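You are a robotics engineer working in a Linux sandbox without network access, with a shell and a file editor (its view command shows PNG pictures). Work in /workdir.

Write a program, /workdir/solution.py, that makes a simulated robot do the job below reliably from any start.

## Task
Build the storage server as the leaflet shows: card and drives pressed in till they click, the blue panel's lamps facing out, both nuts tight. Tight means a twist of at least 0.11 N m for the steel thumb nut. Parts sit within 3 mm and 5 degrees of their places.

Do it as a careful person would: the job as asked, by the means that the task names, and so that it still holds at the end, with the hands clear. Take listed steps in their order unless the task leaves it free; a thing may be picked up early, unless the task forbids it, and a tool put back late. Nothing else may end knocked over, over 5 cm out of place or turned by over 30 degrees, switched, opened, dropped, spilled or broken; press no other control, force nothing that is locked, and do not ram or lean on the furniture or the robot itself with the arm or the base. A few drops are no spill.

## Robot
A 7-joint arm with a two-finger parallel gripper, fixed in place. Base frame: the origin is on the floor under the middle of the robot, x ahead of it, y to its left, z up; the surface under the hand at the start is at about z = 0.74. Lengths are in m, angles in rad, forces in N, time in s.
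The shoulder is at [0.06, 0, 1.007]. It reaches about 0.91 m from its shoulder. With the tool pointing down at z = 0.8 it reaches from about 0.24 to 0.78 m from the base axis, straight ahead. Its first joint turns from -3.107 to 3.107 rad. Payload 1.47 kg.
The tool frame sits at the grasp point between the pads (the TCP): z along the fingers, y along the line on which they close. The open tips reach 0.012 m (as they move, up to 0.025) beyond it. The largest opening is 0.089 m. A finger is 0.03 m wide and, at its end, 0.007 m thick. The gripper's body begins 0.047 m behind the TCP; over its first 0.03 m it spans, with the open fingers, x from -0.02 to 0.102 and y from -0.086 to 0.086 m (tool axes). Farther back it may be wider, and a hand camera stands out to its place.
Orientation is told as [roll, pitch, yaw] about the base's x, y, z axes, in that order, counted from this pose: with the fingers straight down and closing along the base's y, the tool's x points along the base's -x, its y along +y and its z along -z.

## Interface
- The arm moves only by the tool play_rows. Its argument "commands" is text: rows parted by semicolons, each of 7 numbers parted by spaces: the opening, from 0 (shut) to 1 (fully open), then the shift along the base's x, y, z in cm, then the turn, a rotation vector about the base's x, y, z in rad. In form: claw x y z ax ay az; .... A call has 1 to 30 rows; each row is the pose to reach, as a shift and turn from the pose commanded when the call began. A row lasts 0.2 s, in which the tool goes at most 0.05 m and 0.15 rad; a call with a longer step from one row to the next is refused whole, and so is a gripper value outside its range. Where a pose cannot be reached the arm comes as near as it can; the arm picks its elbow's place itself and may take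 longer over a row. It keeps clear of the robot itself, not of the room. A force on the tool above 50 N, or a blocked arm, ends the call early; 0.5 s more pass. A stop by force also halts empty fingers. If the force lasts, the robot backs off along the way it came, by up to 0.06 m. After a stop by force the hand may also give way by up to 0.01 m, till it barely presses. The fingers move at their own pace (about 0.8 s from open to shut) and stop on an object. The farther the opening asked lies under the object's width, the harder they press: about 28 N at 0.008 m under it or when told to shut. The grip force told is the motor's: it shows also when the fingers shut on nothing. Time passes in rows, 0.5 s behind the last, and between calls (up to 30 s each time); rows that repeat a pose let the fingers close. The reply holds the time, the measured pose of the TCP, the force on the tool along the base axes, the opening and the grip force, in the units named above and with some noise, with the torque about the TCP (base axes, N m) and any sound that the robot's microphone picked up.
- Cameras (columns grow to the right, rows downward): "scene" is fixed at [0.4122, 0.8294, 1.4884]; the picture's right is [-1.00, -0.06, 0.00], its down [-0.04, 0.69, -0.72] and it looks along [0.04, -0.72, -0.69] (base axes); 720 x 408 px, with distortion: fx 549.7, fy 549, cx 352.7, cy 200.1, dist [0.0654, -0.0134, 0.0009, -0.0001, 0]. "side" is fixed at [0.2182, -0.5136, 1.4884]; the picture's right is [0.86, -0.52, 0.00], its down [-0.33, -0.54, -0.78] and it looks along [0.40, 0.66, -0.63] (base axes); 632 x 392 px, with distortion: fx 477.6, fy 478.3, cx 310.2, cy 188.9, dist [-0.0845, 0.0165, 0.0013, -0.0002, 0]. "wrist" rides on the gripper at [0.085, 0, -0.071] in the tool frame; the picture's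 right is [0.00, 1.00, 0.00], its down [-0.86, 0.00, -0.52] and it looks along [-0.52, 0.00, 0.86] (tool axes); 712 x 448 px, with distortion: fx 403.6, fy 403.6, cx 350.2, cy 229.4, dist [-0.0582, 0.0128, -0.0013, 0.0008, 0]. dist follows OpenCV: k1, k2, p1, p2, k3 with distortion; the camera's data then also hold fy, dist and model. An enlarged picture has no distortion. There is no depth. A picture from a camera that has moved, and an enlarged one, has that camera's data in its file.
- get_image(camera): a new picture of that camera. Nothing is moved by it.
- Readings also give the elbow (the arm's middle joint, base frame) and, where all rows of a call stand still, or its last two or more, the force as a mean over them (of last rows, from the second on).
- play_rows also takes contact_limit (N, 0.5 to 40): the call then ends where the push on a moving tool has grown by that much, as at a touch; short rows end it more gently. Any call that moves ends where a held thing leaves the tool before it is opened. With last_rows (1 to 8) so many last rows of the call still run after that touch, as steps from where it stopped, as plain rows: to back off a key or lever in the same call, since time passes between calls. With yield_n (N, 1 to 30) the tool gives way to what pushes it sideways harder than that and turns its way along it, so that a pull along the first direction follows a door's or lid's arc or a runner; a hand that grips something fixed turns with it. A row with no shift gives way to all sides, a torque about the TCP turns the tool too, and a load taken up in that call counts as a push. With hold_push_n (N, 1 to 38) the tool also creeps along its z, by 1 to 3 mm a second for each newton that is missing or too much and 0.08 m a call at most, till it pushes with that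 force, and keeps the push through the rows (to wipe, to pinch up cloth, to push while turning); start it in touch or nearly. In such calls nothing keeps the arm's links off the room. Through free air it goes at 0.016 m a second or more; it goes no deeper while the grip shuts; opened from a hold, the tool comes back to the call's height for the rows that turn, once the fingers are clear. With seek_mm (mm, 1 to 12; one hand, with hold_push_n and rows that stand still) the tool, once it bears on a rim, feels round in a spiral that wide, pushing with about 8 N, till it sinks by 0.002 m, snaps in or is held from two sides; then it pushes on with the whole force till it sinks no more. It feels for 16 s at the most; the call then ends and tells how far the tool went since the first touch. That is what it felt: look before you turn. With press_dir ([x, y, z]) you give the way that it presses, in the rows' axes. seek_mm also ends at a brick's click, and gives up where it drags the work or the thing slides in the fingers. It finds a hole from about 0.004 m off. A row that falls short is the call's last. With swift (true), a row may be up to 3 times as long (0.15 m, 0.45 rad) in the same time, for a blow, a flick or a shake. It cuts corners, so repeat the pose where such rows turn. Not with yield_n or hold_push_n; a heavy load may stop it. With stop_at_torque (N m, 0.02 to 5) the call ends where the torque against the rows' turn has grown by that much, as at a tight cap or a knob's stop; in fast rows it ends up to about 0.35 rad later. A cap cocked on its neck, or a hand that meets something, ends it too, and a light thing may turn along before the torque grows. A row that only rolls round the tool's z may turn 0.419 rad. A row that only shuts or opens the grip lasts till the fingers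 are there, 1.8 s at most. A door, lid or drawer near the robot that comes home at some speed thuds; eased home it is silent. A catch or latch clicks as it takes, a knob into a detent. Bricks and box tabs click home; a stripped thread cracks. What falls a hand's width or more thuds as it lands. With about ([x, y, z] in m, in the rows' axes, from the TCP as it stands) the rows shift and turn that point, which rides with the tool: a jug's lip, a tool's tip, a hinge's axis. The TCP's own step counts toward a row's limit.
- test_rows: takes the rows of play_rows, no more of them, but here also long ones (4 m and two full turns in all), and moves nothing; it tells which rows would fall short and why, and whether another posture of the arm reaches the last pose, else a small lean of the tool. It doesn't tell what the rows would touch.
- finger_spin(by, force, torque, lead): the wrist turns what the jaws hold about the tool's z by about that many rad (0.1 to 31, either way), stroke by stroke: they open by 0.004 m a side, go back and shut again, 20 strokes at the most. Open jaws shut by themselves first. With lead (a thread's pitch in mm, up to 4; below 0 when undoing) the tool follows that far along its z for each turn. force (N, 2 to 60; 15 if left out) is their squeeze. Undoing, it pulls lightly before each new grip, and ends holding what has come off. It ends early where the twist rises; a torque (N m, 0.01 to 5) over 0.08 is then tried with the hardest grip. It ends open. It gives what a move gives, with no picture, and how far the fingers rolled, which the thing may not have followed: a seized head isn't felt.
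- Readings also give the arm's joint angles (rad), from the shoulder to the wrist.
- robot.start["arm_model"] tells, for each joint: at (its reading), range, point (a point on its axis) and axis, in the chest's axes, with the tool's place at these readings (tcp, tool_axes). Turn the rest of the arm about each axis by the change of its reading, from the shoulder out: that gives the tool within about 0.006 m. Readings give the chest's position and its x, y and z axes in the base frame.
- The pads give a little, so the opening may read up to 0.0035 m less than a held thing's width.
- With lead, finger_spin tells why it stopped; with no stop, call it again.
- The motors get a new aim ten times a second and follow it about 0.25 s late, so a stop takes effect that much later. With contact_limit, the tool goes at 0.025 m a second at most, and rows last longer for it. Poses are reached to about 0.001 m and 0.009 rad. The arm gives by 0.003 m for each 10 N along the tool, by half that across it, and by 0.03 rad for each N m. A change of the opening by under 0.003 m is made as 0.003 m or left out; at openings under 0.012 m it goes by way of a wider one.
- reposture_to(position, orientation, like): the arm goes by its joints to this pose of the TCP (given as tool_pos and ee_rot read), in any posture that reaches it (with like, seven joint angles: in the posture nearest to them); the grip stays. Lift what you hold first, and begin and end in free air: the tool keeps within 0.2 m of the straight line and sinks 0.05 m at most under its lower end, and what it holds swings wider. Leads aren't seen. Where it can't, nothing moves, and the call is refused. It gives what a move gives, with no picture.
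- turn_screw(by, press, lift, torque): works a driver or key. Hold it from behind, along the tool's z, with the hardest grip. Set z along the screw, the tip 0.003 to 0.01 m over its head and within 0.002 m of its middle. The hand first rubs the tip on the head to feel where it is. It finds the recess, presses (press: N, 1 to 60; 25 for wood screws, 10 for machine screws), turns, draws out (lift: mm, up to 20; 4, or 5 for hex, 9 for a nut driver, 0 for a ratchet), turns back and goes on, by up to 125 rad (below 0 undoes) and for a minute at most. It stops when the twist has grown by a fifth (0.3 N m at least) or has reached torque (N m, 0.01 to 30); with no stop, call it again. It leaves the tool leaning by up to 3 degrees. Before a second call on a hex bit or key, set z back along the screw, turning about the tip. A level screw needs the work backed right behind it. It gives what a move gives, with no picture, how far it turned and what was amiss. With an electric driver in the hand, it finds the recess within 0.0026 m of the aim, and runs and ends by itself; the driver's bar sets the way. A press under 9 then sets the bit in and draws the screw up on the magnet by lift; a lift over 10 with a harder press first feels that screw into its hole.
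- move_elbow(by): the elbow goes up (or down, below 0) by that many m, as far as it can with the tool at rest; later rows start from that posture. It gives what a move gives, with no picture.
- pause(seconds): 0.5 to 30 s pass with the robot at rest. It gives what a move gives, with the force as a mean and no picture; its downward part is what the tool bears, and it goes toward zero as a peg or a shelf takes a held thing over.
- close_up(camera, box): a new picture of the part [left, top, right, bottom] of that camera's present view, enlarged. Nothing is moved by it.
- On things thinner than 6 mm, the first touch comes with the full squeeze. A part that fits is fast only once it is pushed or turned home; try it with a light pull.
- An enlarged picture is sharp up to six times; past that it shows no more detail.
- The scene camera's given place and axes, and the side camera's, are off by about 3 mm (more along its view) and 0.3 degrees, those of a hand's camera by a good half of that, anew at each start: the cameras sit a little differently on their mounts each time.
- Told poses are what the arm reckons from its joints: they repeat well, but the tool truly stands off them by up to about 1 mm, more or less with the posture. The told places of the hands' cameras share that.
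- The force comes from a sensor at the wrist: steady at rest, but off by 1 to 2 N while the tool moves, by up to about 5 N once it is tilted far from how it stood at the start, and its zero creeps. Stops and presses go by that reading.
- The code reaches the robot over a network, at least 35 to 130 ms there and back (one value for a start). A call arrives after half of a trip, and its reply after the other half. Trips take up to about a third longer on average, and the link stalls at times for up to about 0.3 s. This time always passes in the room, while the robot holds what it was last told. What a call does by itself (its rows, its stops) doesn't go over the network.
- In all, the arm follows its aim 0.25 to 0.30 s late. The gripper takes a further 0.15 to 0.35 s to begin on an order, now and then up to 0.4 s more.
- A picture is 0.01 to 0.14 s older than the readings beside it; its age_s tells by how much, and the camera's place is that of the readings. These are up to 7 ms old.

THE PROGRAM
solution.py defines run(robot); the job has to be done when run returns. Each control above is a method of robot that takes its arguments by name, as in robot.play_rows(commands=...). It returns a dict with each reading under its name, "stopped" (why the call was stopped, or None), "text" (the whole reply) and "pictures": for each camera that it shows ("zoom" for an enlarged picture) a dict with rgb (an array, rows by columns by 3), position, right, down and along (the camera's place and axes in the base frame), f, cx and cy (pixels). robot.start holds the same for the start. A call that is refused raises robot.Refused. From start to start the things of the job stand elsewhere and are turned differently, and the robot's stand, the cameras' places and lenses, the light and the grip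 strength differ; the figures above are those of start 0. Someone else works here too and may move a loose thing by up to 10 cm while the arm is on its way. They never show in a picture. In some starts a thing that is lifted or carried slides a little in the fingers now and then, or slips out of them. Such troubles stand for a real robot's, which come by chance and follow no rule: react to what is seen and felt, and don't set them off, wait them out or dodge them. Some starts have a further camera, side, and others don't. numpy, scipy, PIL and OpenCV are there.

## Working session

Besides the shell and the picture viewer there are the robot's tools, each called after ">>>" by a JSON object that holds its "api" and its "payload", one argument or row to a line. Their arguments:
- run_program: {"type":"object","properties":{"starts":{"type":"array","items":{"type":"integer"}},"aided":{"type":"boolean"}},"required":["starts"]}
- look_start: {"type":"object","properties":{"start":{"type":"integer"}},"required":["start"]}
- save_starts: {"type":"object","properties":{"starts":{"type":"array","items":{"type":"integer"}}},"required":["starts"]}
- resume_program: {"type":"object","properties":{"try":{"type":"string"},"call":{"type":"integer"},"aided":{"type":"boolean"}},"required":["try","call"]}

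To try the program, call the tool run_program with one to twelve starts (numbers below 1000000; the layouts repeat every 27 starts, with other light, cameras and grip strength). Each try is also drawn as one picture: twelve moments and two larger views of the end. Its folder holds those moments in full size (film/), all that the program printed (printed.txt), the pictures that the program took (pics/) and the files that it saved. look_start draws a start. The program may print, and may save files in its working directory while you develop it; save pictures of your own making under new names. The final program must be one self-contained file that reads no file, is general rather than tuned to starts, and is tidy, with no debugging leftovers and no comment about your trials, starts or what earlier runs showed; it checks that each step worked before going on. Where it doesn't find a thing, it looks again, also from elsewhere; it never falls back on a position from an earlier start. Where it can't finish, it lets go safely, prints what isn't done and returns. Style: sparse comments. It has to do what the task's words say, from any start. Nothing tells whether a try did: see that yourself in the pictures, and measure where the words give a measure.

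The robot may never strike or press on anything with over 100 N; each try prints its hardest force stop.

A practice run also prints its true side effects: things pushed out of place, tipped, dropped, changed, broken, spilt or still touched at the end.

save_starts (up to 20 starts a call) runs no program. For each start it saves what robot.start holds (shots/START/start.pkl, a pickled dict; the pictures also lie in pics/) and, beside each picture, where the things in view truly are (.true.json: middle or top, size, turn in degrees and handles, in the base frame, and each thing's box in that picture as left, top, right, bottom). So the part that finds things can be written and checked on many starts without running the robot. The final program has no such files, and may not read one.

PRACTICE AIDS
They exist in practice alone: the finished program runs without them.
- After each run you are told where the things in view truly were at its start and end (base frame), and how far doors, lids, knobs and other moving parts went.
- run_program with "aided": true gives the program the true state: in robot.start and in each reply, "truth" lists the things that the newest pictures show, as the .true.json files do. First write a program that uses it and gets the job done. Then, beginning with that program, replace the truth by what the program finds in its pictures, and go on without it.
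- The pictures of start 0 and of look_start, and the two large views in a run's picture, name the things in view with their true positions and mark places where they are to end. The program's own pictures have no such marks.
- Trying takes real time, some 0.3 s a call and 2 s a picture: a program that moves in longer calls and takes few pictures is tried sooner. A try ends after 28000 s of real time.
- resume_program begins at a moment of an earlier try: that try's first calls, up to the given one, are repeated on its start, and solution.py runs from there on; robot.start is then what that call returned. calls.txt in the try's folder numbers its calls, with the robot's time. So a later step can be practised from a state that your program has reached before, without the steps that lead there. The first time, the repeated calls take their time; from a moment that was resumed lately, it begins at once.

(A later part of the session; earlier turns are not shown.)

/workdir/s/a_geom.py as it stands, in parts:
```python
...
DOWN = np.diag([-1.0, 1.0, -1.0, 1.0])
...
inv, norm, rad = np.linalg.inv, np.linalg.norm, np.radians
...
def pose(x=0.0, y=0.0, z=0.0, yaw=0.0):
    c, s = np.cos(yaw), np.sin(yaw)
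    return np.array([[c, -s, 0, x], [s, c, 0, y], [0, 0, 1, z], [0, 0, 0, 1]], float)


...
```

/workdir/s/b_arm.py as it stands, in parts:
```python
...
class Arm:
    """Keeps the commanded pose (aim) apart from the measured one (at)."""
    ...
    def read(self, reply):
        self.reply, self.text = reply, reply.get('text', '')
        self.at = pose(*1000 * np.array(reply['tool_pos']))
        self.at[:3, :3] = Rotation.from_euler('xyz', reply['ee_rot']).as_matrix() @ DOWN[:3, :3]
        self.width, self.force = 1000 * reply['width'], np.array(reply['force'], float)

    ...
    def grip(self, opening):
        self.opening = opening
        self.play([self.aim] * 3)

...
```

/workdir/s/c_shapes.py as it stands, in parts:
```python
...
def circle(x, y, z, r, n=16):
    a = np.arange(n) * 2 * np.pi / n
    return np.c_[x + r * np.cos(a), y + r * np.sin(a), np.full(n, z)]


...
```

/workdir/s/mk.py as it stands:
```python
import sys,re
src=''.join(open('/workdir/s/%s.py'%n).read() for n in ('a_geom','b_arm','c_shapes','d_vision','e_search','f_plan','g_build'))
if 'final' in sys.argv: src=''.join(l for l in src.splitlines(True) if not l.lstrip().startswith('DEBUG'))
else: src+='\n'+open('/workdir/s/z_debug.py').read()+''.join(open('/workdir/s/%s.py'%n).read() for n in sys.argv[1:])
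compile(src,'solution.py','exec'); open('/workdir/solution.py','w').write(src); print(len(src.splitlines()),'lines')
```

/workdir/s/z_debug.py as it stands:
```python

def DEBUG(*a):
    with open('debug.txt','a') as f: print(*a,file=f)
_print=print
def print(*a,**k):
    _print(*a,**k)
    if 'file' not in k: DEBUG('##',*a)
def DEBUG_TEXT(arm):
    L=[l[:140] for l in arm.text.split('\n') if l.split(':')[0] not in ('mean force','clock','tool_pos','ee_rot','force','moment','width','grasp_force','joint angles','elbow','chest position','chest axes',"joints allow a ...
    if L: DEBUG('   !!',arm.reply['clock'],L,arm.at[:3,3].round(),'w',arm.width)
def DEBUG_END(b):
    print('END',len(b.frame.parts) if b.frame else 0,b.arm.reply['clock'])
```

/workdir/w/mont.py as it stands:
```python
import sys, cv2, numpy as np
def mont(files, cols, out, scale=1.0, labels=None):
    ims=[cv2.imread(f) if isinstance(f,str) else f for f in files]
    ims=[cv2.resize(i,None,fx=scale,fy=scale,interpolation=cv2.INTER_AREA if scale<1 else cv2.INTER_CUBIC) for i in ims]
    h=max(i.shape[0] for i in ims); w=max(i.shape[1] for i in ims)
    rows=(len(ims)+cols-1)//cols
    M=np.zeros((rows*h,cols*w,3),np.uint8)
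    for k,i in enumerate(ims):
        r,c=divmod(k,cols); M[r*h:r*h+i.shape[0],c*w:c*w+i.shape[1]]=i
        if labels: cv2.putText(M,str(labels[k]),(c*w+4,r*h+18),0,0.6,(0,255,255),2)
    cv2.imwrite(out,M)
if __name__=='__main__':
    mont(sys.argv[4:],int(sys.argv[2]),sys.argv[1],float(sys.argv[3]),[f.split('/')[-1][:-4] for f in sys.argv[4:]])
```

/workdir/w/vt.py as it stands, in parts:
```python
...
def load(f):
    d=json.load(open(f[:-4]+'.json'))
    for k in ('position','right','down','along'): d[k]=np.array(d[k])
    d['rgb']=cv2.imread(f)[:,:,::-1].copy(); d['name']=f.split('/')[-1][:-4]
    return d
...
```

View /workdir/w/m.png

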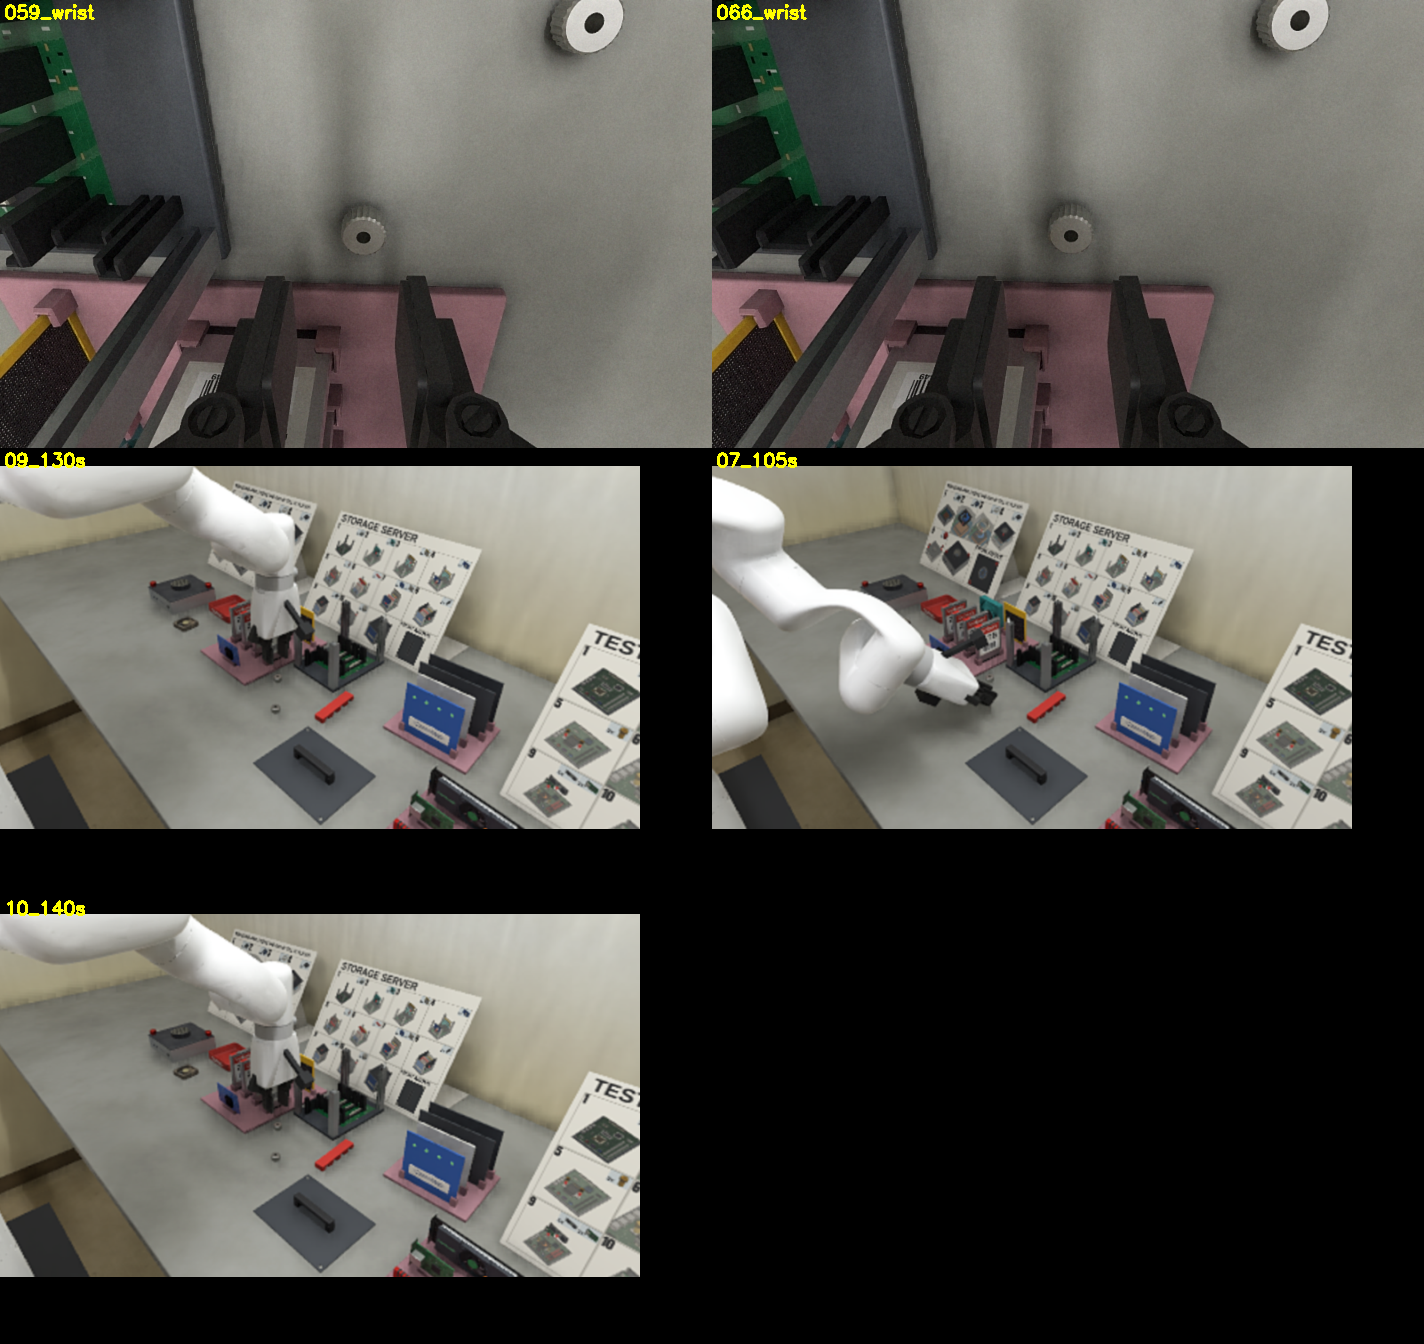

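```bash
cd /workdir/runs; grep -v "^   press" 018_start122/debug.txt | cut -c1-220 | tail -60
```

```text
 costs [1, 1]
  sight panel rack 0.61 [-0.6 -1.3  0.2] [ 1. -0. -2.]
 grip front panel 2.7 24.4 [-0.2  0.1 -0.3] [2. 1. 1.] [0.5 0.  0.6] slack 127 [ 0.14 -1.57]
  sight frame 0.51 [ 0.2 -0.4 -0.2] [-1.  0.  0.]
  settled [[0.0, -0.4, 0.3], [0.5, -0.4, 0.5]] [ 0.33 -1.29] 153
  lowered front panel 12.1 seat 12 end 9 [0.5 0.  1.4]
  proud 0.1
== vented panel 565.3
 costs [76, 76]
  sight panel rack 0.63 [ 0.4 -0.1 -0.1] [ 2. -0. -1.]
 grip vented panel 2.7 24.8 [ 0.3 -0.1  0.1] [ 0. -7.  4.] [ 0.6 -0.1  0.8] slack 90 [ 0.14 -1.55]
  sight frame 0.53 [-0.4  0.2 -0.3] [ 0.  1. -0.]
  settled [[0.2, -1.1, 0.4], [0.1, -1.1, 1.0]] [ 0.22 -1.31] 11
  lowered vented panel 19.6 seat 12 end 20.0 [0.7 0.8 0.2]
  proud 0.2
== side panel 604.9
 costs [18, 14, 16, 12]
  sight panel rack 0.56 [-0.3  0.4 -0. ] [ 1.  1. -3.]
 grip side panel 2.7 25.3 [-0.6 -0.  -0.2] [-0.  7.  4.] [ 1.1 -0.3  0.8] slack 19 [ 0.16 -1.52]
  sight frame 0.56 [ 0.4  0.2 -0.1] [2. 1. 1.]
  settled [[0.1, 0.4, -0.4], [0.2, -0.4, -0.4]] [0.03 0.32] 51
  lowered side panel 30.4 seat 12 end 9 [0.6 0.5 1.7]
  proud 0.1
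== side panel 647.0
 costs [41, 10, 41, 10]
  sight panel rack 0.56 [-0.  -0.3 -0.7] [-0. -0. -5.]
 grip side panel 2.7 25.3 [ 0.3 -0.2  0.3] [-2. -2. -1.] [ 0.6 -0.2  0.8] slack 53 [-0.32  1.37]
  sight frame 0.53 [ 0.6  0.2 -0.3] [ 2.  0. -2.]
  settled [[-0.3, 0.2, 0.0], [-0.3, 0.1, 0.0]] [-0.01  0.11] 72
  lowered side panel 123.8 seat 12 end 9 [0.5 0.  1.3]
## the side panel sticks; trying again
  sight frame 0.53 [ 0.2  0.2 -0.2] [ 2.  1. -0.]
  settled [[-0.0, -0.1, -0.5], [-0.0, -0.2, -0.6]] [-0.01  0.11] 71
  lowered side panel 37.5 seat 12 end 9 [ 2.9  0.5 -1. ]
  proud 0.2
== lid 692.6
 costs [6, 2, 6, 2]
  sight lid 0.63 [-0.1 -2.2 -0. ] [ 0.  0. -2.]
 grip lid 13.6 27.9 [-0.3  0.2 -0.4] [0. 0. 1.] [ 0.  -0.1  1. ] slack 260 [-0.01 -1.75]
  settled [[-0.2, -0.5, -0.7], [-0.2, -0.4, -0.7]] [0.08 0.24] 109
  lowered lid 124.0 seat 124.3 end 121.3 [-0.4 -0.2  1.3]
  proud 0.4
== nut 732.4
  sight nut 0.52 [-0.3 -0.1 -0. ] [-0.  0.  0.]
 grip nut 18.0 27.8 [-0.1  0.1  0.4] [ 1.  9. -5.] [ 0.6 -0.2  0.7] slack 222 [-0.08  1.22]
park nut [555.  35.]
  sight nut 0.44 [-0.8  0.  -0. ] [-0.  0.  0.]
## missed the nut
  sight nut 0.47 [ 0.1 -0.1 -0. ] [-0.  0.  0.]
## missed the nut
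  sight nut 0.48 [-0.3  0.1 -0. ] [-0.  0.  0.]
## missed the nut
  sight nut 0.47 [ 0.2 -0.1 -0. ] [-0.  0. -0.]
## missed the nut
  sight nut 0.45 [ 0.1 -0.1 -0. ] [-0.  0. -0.]
## missed the nut
  sight nut 0.48 [-0.2  0.  -0. ] [-0.  0. -0.]
## missed the nut
## stopped: the nut cannot be gripped - not done: nut, nut
## END 13 806.1
```

```bash
cd /workdir/runs; grep -v "^   press" 018_start128/debug.txt | cut -c1-200 | sed -n '/== drive/,$p' | head -90
```

```text
== drive 272.2
 costs [6, 0]
  sight drive rack 0.39 [-0.1  0.2 -0.1] [2. 2. 2.]
 grip drive 9.2 28.1 [-0.1 -0.5  0.2] [ 2. -2. -4.] [-0.4 -0.5  0.2] slack 98 [0.01 0.39]
  sight frame 0.49 [ 0.2 -0.4  0.1] [ 2.  1. -1.]
  sight frame 0.5 [0.2 0.1 0.2] [4. 1. 1.]
  settled [[0.1, -0.3, -0.3], [0.3, -0.3, -0.7]] [-0.06  0.4 ] 94
  lowered drive 17.0 seat 15.8 end 12.8 [-0.2  0.4  0.9]
  proud 2.0
   !! 313.3 ['heard: snap'] [ 247. -576.  882.] w 0.0
  proud 0.7 True
== drive 315.4
 costs [22, 16]
  sight drive rack 0.39 [0.2 0.4 0. ] [ 2. -0.  4.]
 grip drive 9.6 27.9 [ 0.4 -0.1  0.5] [ 3. -7.  1.] [-0.3 -0.2  0.5] slack 81 [-0.    0.45]
  sight frame 0.5 [ 0.3 -0.1  0.1] [2. 1. 0.]
  sight frame 0.53 [-0.3 -0.   0.5] [ 4.  1. -1.]
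  settled [[-0.5, 0.2, 0.2], [-0.7, 0.2, 0.4]] [-0.1   0.36] 104
  lowered drive 17.1 seat 15.8 end 12.8 [-0.2  0.3 -0.1]
  proud 1.8
   !! 355.1 ['heard: snap'] [ 222. -572.  882.] w 0.0
  proud 0.8 True
== drive 357.3
 costs [22, 16]
  sight drive rack 0.41 [0.2 0.1 0.2] [ 0. -1. -0.]
 grip drive 9.2 27.9 [ 0.3 -0.8 -0.5] [3. 0. 2.] [-0.9  0.3  0.2] slack 61 [-0.02  0.51]
  sight frame 0.48 [ 0.1 -0.3 -0. ] [1. 0. 0.]
  sight frame 0.54 [-0.2  0.   0.4] [ 4.  0. -0.]
  settled [[1.0, -1.1, 3.6], [1.1, -1.1, 4.0]] [-0.13  0.31] 112
  lowered drive 67.1 seat 15.8 end 12.8 [-0.4  0.7  0.4]
## the drive sticks; trying again
  sight frame 0.53 [-0.1 -0.3  0.2] [4. 1. 0.]
  settled [[0.4, -0.6, 2.7], [0.4, -0.6, 3.1]] [-0.13  0.31] 114
  lowered drive 66.2 seat 15.8 end 12.8 [-0.3  0.3  0.2]
## the drive sticks; trying again
  sight frame 0.53 [ 0.4 -0.2 -0.1] [ 4.  1. -0.]
  settled [[0.1, -1.0, 2.4], [0.6, -1.0, 2.8]] [-0.14  0.3 ] 113
  lowered drive 66.0 seat 15.8 end 12.8 [-0.4  0.3  0.5]
## the drive sticks; trying again
  sight frame 0.53 [-0.2  0.   0.4] [ 3.  1. -0.]
  settled [[0.4, 0.0, -0.0], [0.3, 0.1, -0.2]] [-0.15  0.31] 113
  lowered drive 59.6 seat 15.8 end 12.8 [-0.2  1.8 -1.5]
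## the drive sticks; trying again
  sight frame 0.52 [-0.  -0.2  0.1] [ 4.  1. -0.]
  settled [[0.6, -0.2, 2.6], [0.8, -0.2, 2.6]] [-0.15  0.3 ] 111
  lowered drive 65.9 seat 15.8 end 12.8 [-0.1  0.4  0.2]
## the drive sticks; trying again
  sight frame 0.54 [-0.  -0.5  0.1] [4. 1. 0.]
  settled [[0.4, -0.5, 1.8], [0.9, -0.5, 2.0]] [-0.15  0.3 ] 115
  lowered drive 65.0 seat 15.8 end 12.8 [0.7 0.2 0.7]
## the drive sticks; trying again
  sight frame 0.52 [0.2 0.2 0.1] [4. 1. 0.]
  settled [[-0.3, -0.2, 1.5], [-0.2, -0.2, 1.7]] [-0.16  0.3 ] 112
  lowered drive 64.9 seat 15.8 end 12.8 [0.  0.3 0.5]
## the drive sticks; trying again
  sight frame 0.52 [ 0.2 -0.3 -0. ] [ 4.  1. -1.]
  settled [[0.4, 0.2, 1.2], [0.5, 0.2, 1.4]] [-0.16  0.3 ] 115
  lowered drive 64.8 seat 15.8 end 12.8 [0.9 0.8 1.2]
## the drive sticks; trying again
  sight frame 0.52 [-0.2 -0.2  0.2] [4. 1. 0.]
  settled [[0.2, -0.3, 1.5], [0.1, -0.3, 1.3]] [-0.17  0.3 ] 111
  lowered drive 64.7 seat 15.8 end 12.8 [0.2 0.3 0.9]
## the drive sticks; trying again
  sight frame 0.53 [-0.  -0.3  0.3] [ 4.  1. -0.]
  settled [[-0.0, 0.3, 1.1], [0.0, 0.3, 1.1]] [-0.17  0.3 ] 114
  lowered drive 64.6 seat 15.8 end 12.8 [-0.4  0.5  0.7]
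## the drive sticks; trying again
  sight frame 0.54 [ 0.2 -0.2  0.3] [4. 1. 0.]
## stopped: the drive does not go into its place - not done: drive, drive, comb, front panel, vented panel, side panel, side panel, lid, nut, nut
## END 5 460.0
```

```bash
cd /workdir/runs/018_start128; ls pics | grep wrist.png | tail -16; F=$(ls pics/*wrist.png | tail -14 | head -6); python3 ../../w/mont.py /workdir/w/m.png 2 1 $F
```

```text
203_wrist.png
210_wrist.png
213_wrist.png
233_wrist.png
244_wrist.png
247_wrist.png
254_wrist.png
261_wrist.png
269_wrist.png
276_wrist.png
283_wrist.png
291_wrist.png
297_wrist.png
304_wrist.png
312_wrist.png
318_wrist.png
```

View /workdir/w/m.png

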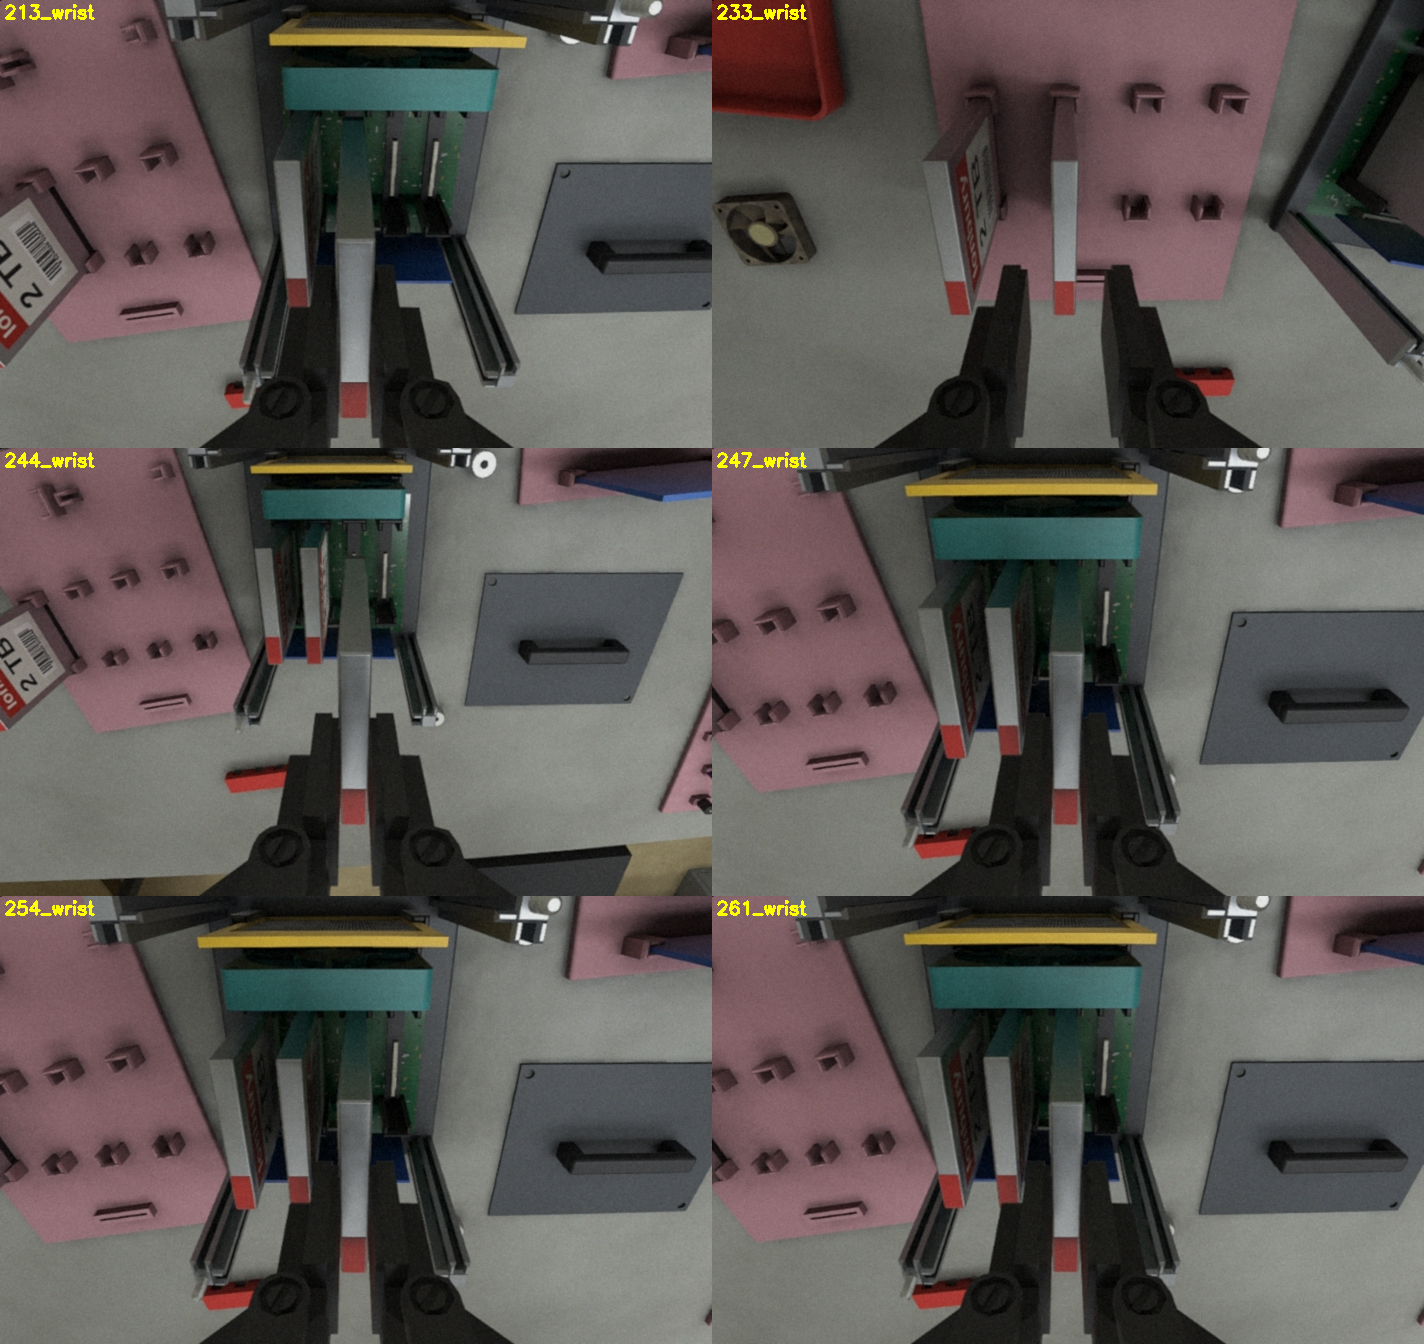

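```bash
cd /workdir/s; cat off.py; cd ../runs/018_start128; python3 - <<'EOF'
import cv2,numpy as np,glob
fs=[f for f in sorted(glob.glob('pics/*wrist.png'))][-19:]
ims=[]
for f in fs:
    im=cv2.imread(f)[60:448,320:386]
    im=cv2.resize(im,None,fx=1.3,fy=2.2,interpolation=cv2.INTER_CUBIC)
    cv2.putText(im,f[5:8],(2,16),0,0.6,(0,255,255),2); ims.append(im)
cv2.imwrite('/workdir/w/m.png',np.hstack(ims))
EOF
```

```text
import sys,glob,json,numpy as np,cv2
sys.path.insert(0,'/workdir/w')
from mont import mont
import lay
def raw(f):
    d=json.load(open(f[:-4]+'.json'))
    for k in ('position','right','down','along'): d[k]=np.array(d[k])
    d['rgb']=cv2.imread(f)[:,:,::-1].copy(); d['name']=f.split('/')[-1][:-4]; return d
def files(run): return [f for f in sorted(glob.glob(f'/workdir/runs/{run}/pics/*_wrist.png')) if '/000_' not in f]
SETS=[d.split('/')[-1] for d in sorted(glob.glob('/workdir/runs/01[56]_*'))]
def truth(run):
    s=int(run.split('start')[1])%27; T=lay.things(s); g=lambda n:[t for t in T if t['name']==n]
    P=lambda t:(np.array(t['centre'][:2])*1000,np.radians(t['yaw'])); o={}
    c,y=P(g('server fan')[0]); o['A']=(c-lay.rz(y)@[-47,88],y)
    c,y=P(g('front panel')[0]); o['B']=(c-lay.rz(y)@[0,-55.5],y)
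    for k,n in (('frame','server frame'),('lid','server lid'),('comb','drive comb')):
        if g(n): o[k]=P(g(n)[0])
    o['nuts']=[P(t)[0] for t in g('steel thumb nut')]
    return o
def lib(*names):
    g={'__name__':'sol'}
    for n in names: exec(compile(open('/workdir/s/'+n+'.py').read(),n,'exec'),g)
    return g
def overlay(g,view,things,others=(),scale=1.3,im=None,col=(0,0,255)):
    if im is None: im=cv2.resize((255*((view.rgb[:,:,::-1]*(0.6+0.4*view.clear[...,None]))/255.)**0.7).astype(np.uint8),None,fx=scale,fy=scale,interpolation=cv2.INTER_CUBIC)
    P,n=g['edge_points'](view,things,[t for t in others if t not in things])
    for u,v in (view.project(P)+.5)*scale-.5: cv2.circle(im,(int(u*8),int(v*8)),5,col,-1,cv2.LINE_AA,3)
    return im
```

View /workdir/w/m.png

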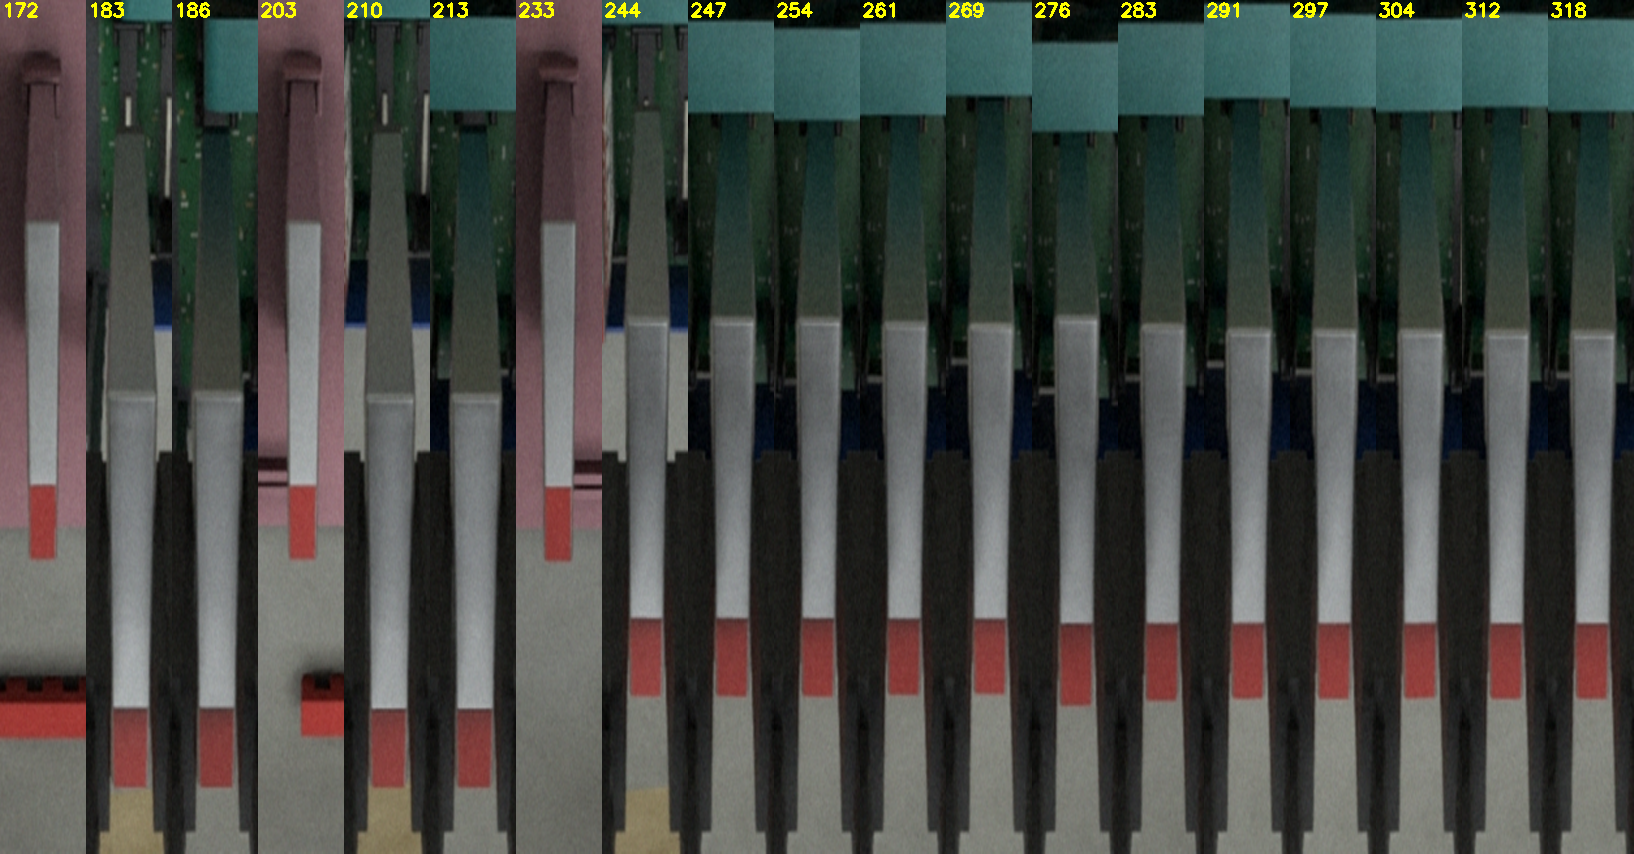

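```bash
cd /workdir/runs; grep -v "^   press" 018_start111/debug.txt | cut -c1-200 | sed -n '/== comb/,/== front/p;/== lid/,$p'; echo; grep -v "^   press" 018_start110/debug.txt | cut -c1-250 | sed -n '/== screen/,/== card/p'; tail -8 018_start110/debug.txt | cut -c1-350; tail -8 018_start110/calls.txt; grep -h -B3 "drive sticks" 018_start1{11,18,22}/debug.txt | cut -c1-200
```

```text
== comb 458.2
 costs [135, 619, 615, 139]
  sight comb 0.57 [ 0.6  1.2 -0. ] [-0.  0.  0.]
 grip comb 22.0 27.9 [-0.5  0.1  0. ] [-0. -3. -0.] [-0.1 -0.3 -0.3] slack 245 [-0.17  2.68]
  sight frame 0.49 [-0.3 -0.4 -0.1] [ 0. -0.  1.]
  settled [[1.2, 0.3, 0.7], [1.2, 0.1, 0.4]] [0.02 0.22] 88
  lowered comb 115.4 seat 106.5 end 113.3 [-0.7 -0.6 -0.1]
## the comb sticks; trying again
  sight frame 0.48 [ 0.2 -0.1 -0. ] [ 0. -1. -0.]
  settled [[0.5, 0.3, -0.3], [0.5, 0.3, 0.2]] [0.01 0.22] 86
  lowered comb 116.2 seat 106.5 end 113.3 [0.  0.  0.4]
## the comb sticks; trying again
  sight frame 0.48 [-0.   0.2  0.1] [ 0. -0.  0.]
  settled [[-0.1, 0.5, 0.0], [-0.1, 0.5, 0.0]] [0.02 0.22] 89
  lowered comb 116.0 seat 106.5 end 113.3 [-0.2 -0.5  0.5]
## the comb sticks; trying again
  sight frame 0.48 [-0.1 -0.1  0.1] [ 0. -0. -0.]
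  settled [[0.3, -0.3, -0.2], [0.3, -0.4, -0.1]] [0.02 0.22] 88
  lowered comb 113.5 seat 106.5 end 113.3 [-0.1 -0.7 -0.2]
  proud 0.7
== front panel 522.1
== lid 768.5
 costs [2, 2, 2, 2]
  sight lid 0.56 [ 1.  1. -0.] [ 0.  0. -1.]
 grip lid 13.6 28.5 [-0.2 -0.1  0.1] [-2.  3.  1.] [-0.3 -0.8 -0.1] slack 243 [-0.15  1.25]
  settled [[-0.1, -0.1, -0.5], [0.1, -0.1, -0.9]] [ 0.25 -1.29] 85
  lowered lid 124.0 seat 124.3 end 121.3 [-1.3 -0.4  1.9]
  proud 0.4
== nut 806.7
  sight nut 0.49 [-0.1 -0.1 -0. ] [-0.  0.  0.]
 grip nut 18.1 27.7 [ 0.1 -0.   0.5] [ 2. -2. -5.] [ 0.1 -0.5  0.1] slack 310 [0.02 1.93]
  sight frame 0.42 [-0.3 -0.1 -0.7] [-1. -0.  0.]
  settled [[-0.1, -0.5, 0.3], [-0.1, -0.4, 0.3]] [0.22 0.07] 11
  lowered nut 131.8 seat 127.0 end 124.0 [-0.6  0.4  0.3]
  spin 1.9 ['chest axes: [[1.0, 0.0, 0.0], [0.0, 1.0, 0.0], [0.0, 0.0, 1.0]]', 'fingers rolled: 18.5', 'strokes: 7']
  spin 3.6 ['chest axes: [[1.0, 0.0, 0.0], [0.0, 1.0, 0.0], [0.0, 0.0, 1.0]]', 'fingers rolled: 15.708', 'strokes: 6']
  spin 4.1 ['fingers rolled: 4.311', 'strokes: 5', 'stopped: the twist at the wrist rose to the torque asked for']
  proud 0.3
== nut 1007.2
  sight nut 0.45 [ 0.3  0.3 -0. ] [-0.  0. -0.]
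 grip nut 17.6 27.3 [-0.1  0.1  0.1] [ 3. -2.  2.] [-0.4 -0.5 -0.3] slack 245 [-0.3   2.48]
  sight frame 0.47 [0.9 0.8 0. ] [-0. -1.  1.]
  settled [[0.1, 0.2, 0.6], [0.1, 0.2, 0.6]] [-0.14 -0.03] 152
  lowered nut 135.0 seat 127.0 end 124.0 [-0.2 -0.3  0. ]
  spin 2.3 ['fingers rolled: 6.458', 'strokes: 3', 'stopped: the grip shut on nothing']
  spin 2.3 ['fingers rolled: 0.0', 'strokes: 0', 'stopped: the jaws are shut, and hold nothing']
  proud -5.7
## stopped: the nut is not fully home - not done: the last step
## END 15 1083.8

== screen 143.3
 costs [42, 43]
  sight drive rack 0.43 [ 0.1 -0.1 -0. ] [ 0. -0.  0.]
 grip screen 2.9 19.9 [-0.3  0.3  0. ] [ 4. -0. -1.] [ 0.4 -0.3 -0.2] slack 66 [ 0.48 -0.76]
  sight frame 0.54 [ 0.1  0.4 -0.3] [-1.  2.  0.]
  sight frame 0.55 [-0.2  0.   0. ] [-0.  2. -1.]
  settled [[-0.6, 0.1, 0.4], [-1.1, 0.1, 0.6]] [ 0.47 -0.97] 57
  lowered screen 56.2 seat 12 end 19.0 [ 0.1 -0.2 -0.2]
## the screen sticks; trying again
  sight frame 0.55 [ 0.2  0.3 -0.1] [-0.  2.  0.]
  settled [[0.3, 0.8, -0.0], [0.3, 0.8, -0.2]] [ 0.47 -0.98] 57
  lowered screen 19.1 seat 12 end 19.0 [ 0.2 -0.2 -0.2]
  proud 0.3
== card 190.1
  proud 0.7 True
== drive 298.0
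 costs [20, 16]
  sight drive rack 0.45 [-0.3  0.  -0.2] [ 1. -1.  2.]
 grip drive 9.6 23.1 [ 0.2  0.3 -1. ] [ 2. -2.  2.] [ 0.  -0.7 -0.2] slack 106 [0.26 0.83]
   !! 313.6 ['heard: thud', 'stopped in row 12: the held thing left the tool; the commanded pose is now the measured one'] [ 590.  248. 1018.] w 0.0
## stopped: the drive slipped out of the fingers - not done: drive, drive, drive, comb, front panel, vented panel, side panel, side panel, lid, nut, nut
## END 4 315.6
169 304.7 s play_rows
170 305.6 s play_rows
171 306.6 s play_rows
172 307.6 s play_rows
173 309.6 s play_rows
174 310.8 s play_rows
175 313.6 s play_rows
176 315.6 s play_rows
  sight frame 0.51 [-0.1  0.1  0.1] [-1.  1. -0.]
  settled [[0.4, 0.0, -0.2], [0.6, -0.0, -0.0]] [-0.18  1.71] 51
  lowered drive 49.5 seat 15.8 end 12.8 [-0.5  0.1 -1.3]
## the drive sticks; trying again
--
  sight frame 0.57 [-0.1 -0.1  0.1] [1. 0. 1.]
  settled [[-1.1, -0.3, -0.5], [-1.1, -0.3, -0.1]] [0.01 0.44] 120
  lowered drive 51.7 seat 15.8 end 12.8 [0.3 0.  0.3]
## the drive sticks; trying again
--
  sight frame 0.57 [ 0.1 -0.2  0. ] [ 1. -1. -0.]
  settled [[-0.1, -0.3, 0.1], [0.1, -0.3, 0.1]] [-0.06  0.37] 125
  lowered drive 51.7 seat 15.8 end 12.8 [0.4 0.  0.7]
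## the drive sticks; trying again
  sight frame 0.57 [-0.   0.   0.1] [ 1. -0.  0.]
  settled [[-0.6, -0.6, 0.3], [-0.4, -0.7, 0.3]] [-0.07  0.37] 125
  lowered drive 49.3 seat 15.8 end 12.8 [ 0.4  0.2 -1. ]
## the drive sticks; trying again
--
  sight frame 0.57 [0.1 0.3 0.2] [ 1. -0.  0.]
  settled [[-0.2, 0.2, -0.1], [-0.2, -0.1, -0.3]] [-0.15  0.2 ] 113
  lowered drive 51.8 seat 15.8 end 12.8 [ 0.4 -0.3  0.8]
## the drive sticks; trying again
```

```bash
cd /workdir/s; cat > x_hand.py <<'EOF'

def run(robot):
    arm=Arm(robot)
    sc=robot.start['pictures']['scene']; eye=1000*np.array(sc['position']); r,d,a=(np.array(sc[k]) for k in ('right','down','along'))
    p=eye+a*760+d*60
    T=pose(*p); u,_,v=np.linalg.svd(np.c_[np.cross(-r,d),-r,d]); T[:3,:3]=u@v
    import pickle; out=[]
    for spin,ops in ((0,(89,60,32,12,0)),(np.pi/2,(32,)),(np.pi,(32,)),(-np.pi/2,(32,))):
        Q=T@pose(yaw=spin)
        e=Rotation.from_matrix((Q@DOWN)[:3,:3]).as_euler('xyz')
        arm.read(robot.reposture_to(position=list(Q[:3,3]/1000),orientation=list(e))); arm.aim=Q
        for o in ops:
            arm.grip(o); arm.grip(o)
            z=robot.close_up(camera='scene',box=[253,60,453,260])['pictures']['zoom']
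            out.append((arm.at,arm.width,z))
    pickle.dump(out,open('hand.pkl','wb'))
EOF
python3 mk.py x_hand; cd ../runs/018_start110; python3 ../../w/mont.py /workdir/w/m.png 1 1.5 film/11*.png; ls film
```

```text
1363 lines
00_0s.png
01_19s.png
02_72s.png
03_84s.png
04_108s.png
05_128s.png
06_151s.png
07_177s.png
08_210s.png
09_236s.png
10_278s.png
11_316s.png
```

>>> {"api": "run_program", "payload": {
  "starts": [0]
}}

```text
start 0: the program ran to its end; ended at 33 s after 28 calls; force stops 0; side effects: none; picture: runs/019_start0/film.png
truly, at the start (base frame, m): server frame middle [0.692, 0.154, 0.807], turned 0.0 degrees; server fan middle [0.722, 0.406, 0.788], turned -88.0 degrees; dust screen middle [0.725, 0.312, 0.796], turned -88.0 degrees; drive comb middle [0.348, 0.31, 0.748], turned -98.0 degrees; front panel middle [0.655, -0.074, 0.803], turned -89.0 degrees; vented panel middle [0.692, -0.074, 0.803], turned -89.0 degrees; side panel middle [0.729, -0.073, 0.803], turned -89.0 degrees; side panel middle [0.766, -0.073, 0.803], turned -89.0 degrees; server lid middle [0.533, -0.084, 0.754], turned 0.0 degrees; hard drive middle [0.621, 0.422, 0.798], turned -88.0 degrees; hard drive middle [0.623, 0.378, 0.798], turned -88.0 degrees; hard drive middle [0.624, 0.334, 0.798], turned -88.0 degrees; hard drive middle [0.626, 0.29, 0.798], turned -88.0 degrees; controller card middle [0.53, 0.353, 0.777], turned -88.0 degrees; steel thumb nut middle [0.435, -0.051, 0.747], turned 114.0 degrees; steel thumb nut middle [0.5, 0.205, 0.747], turned -40.0 degrees
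truly, at the end (base frame, m): server frame middle [0.692, 0.154, 0.807], turned 0.0 degrees; server fan middle [0.722, 0.406, 0.788], turned -88.0 degrees; dust screen middle [0.725, 0.312, 0.796], turned -88.0 degrees; drive comb middle [0.348, 0.31, 0.748], turned -98.0 degrees; front panel middle [0.655, -0.074, 0.803], turned -89.0 degrees; vented panel middle [0.692, -0.074, 0.803], turned -89.0 degrees; side panel middle [0.729, -0.073, 0.803], turned -89.0 degrees; side panel middle [0.766, -0.073, 0.803], turned -89.0 degrees; server lid middle [0.533, -0.084, 0.754], turned 0.0 degrees; hard drive middle [0.621, 0.422, 0.798], turned -88.0 degrees; hard drive middle [0.623, 0.378, 0.798], turned -88.0 degrees; hard drive middle [0.624, 0.334, 0.798], turned -88.0 degrees; hard drive middle [0.626, 0.29, 0.798], turned -88.0 degrees; controller card middle [0.53, 0.353, 0.777], turned -88.0 degrees; steel thumb nut middle [0.435, -0.051, 0.747], turned 114.0 degrees; steel thumb nut middle [0.5, 0.205, 0.747], turned -40.0 degrees
```

View /workdir/runs/018_start110/film.png

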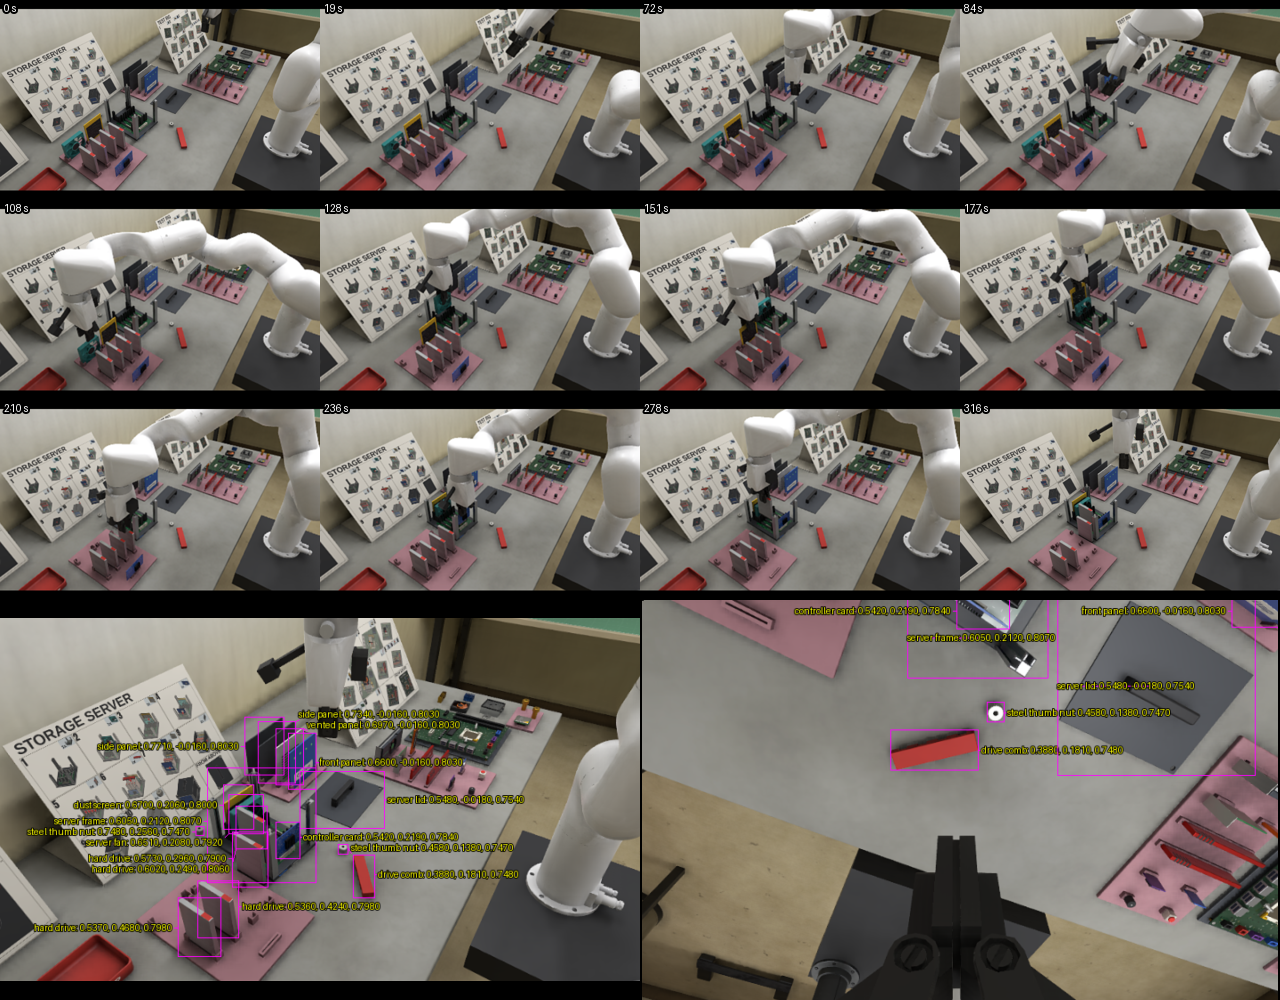

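```bash
cd /workdir/s; cat > t4.py <<'EOF'
import pickle,off,cv2,numpy as np
g=off.lib('a_geom','c_shapes','d_vision')
out=pickle.load(open('/workdir/runs/019_start0/hand.pkl','rb'))
ims=[]
for i,(at,w,z) in enumerate(out):
    if i in (1,4): continue
    R=np.c_[z['right'],z['down'],z['along']]; eye=1000*np.array(z['position'])
    # rectify on the plane through the tool axis
    loc=np.linalg.inv(at)[:3,:3]@np.array(z['right']); ax=np.round(loc); ax[2]=0
    S=2.6
    U,V=np.meshgrid(np.arange(-110,110,1/S),np.arange(-190,35,1/S))
    P=g['apply'](at,U[...,None]*ax+V[...,None]*np.array([0,0,1.]))
    c=(P-eye)@R; uv=(c[...,:2]/c[...,2:]*z['f']+[z['cx'],z['cy']]).astype(np.float32)
    im=cv2.remap(z['rgb'][:,:,::-1].copy(),uv[...,0],uv[...,1],cv2.INTER_CUBIC)
    im=(255*(im/255.)**0.7).astype(np.uint8)
    px=lambda u,v:(int((u+110)*S),int((v+190)*S))
    for u in range(-100,101,20):
        for v in range(-180,31,20): cv2.circle(im,px(u,v),1,(0,255,255) if u and v else (255,0,255),-1)
    k=int(np.argmax(abs(ax)))
    for b in g['hand_boxes'](w): cv2.rectangle(im,px(b[0,k]*ax[k],b[0,2]),px(b[1,k]*ax[k],b[1,2]),(0,0,255),1)
    cv2.putText(im,'%d %s'%(w,ax),(3,15),0,0.6,(255,0,0),2); ims.append(im)
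cv2.imwrite('/workdir/w/m.png',np.vstack([np.hstack(ims[:3]),np.hstack(ims[3:6])]))
EOF
python3 t4.py
```

```text
(no output)
```

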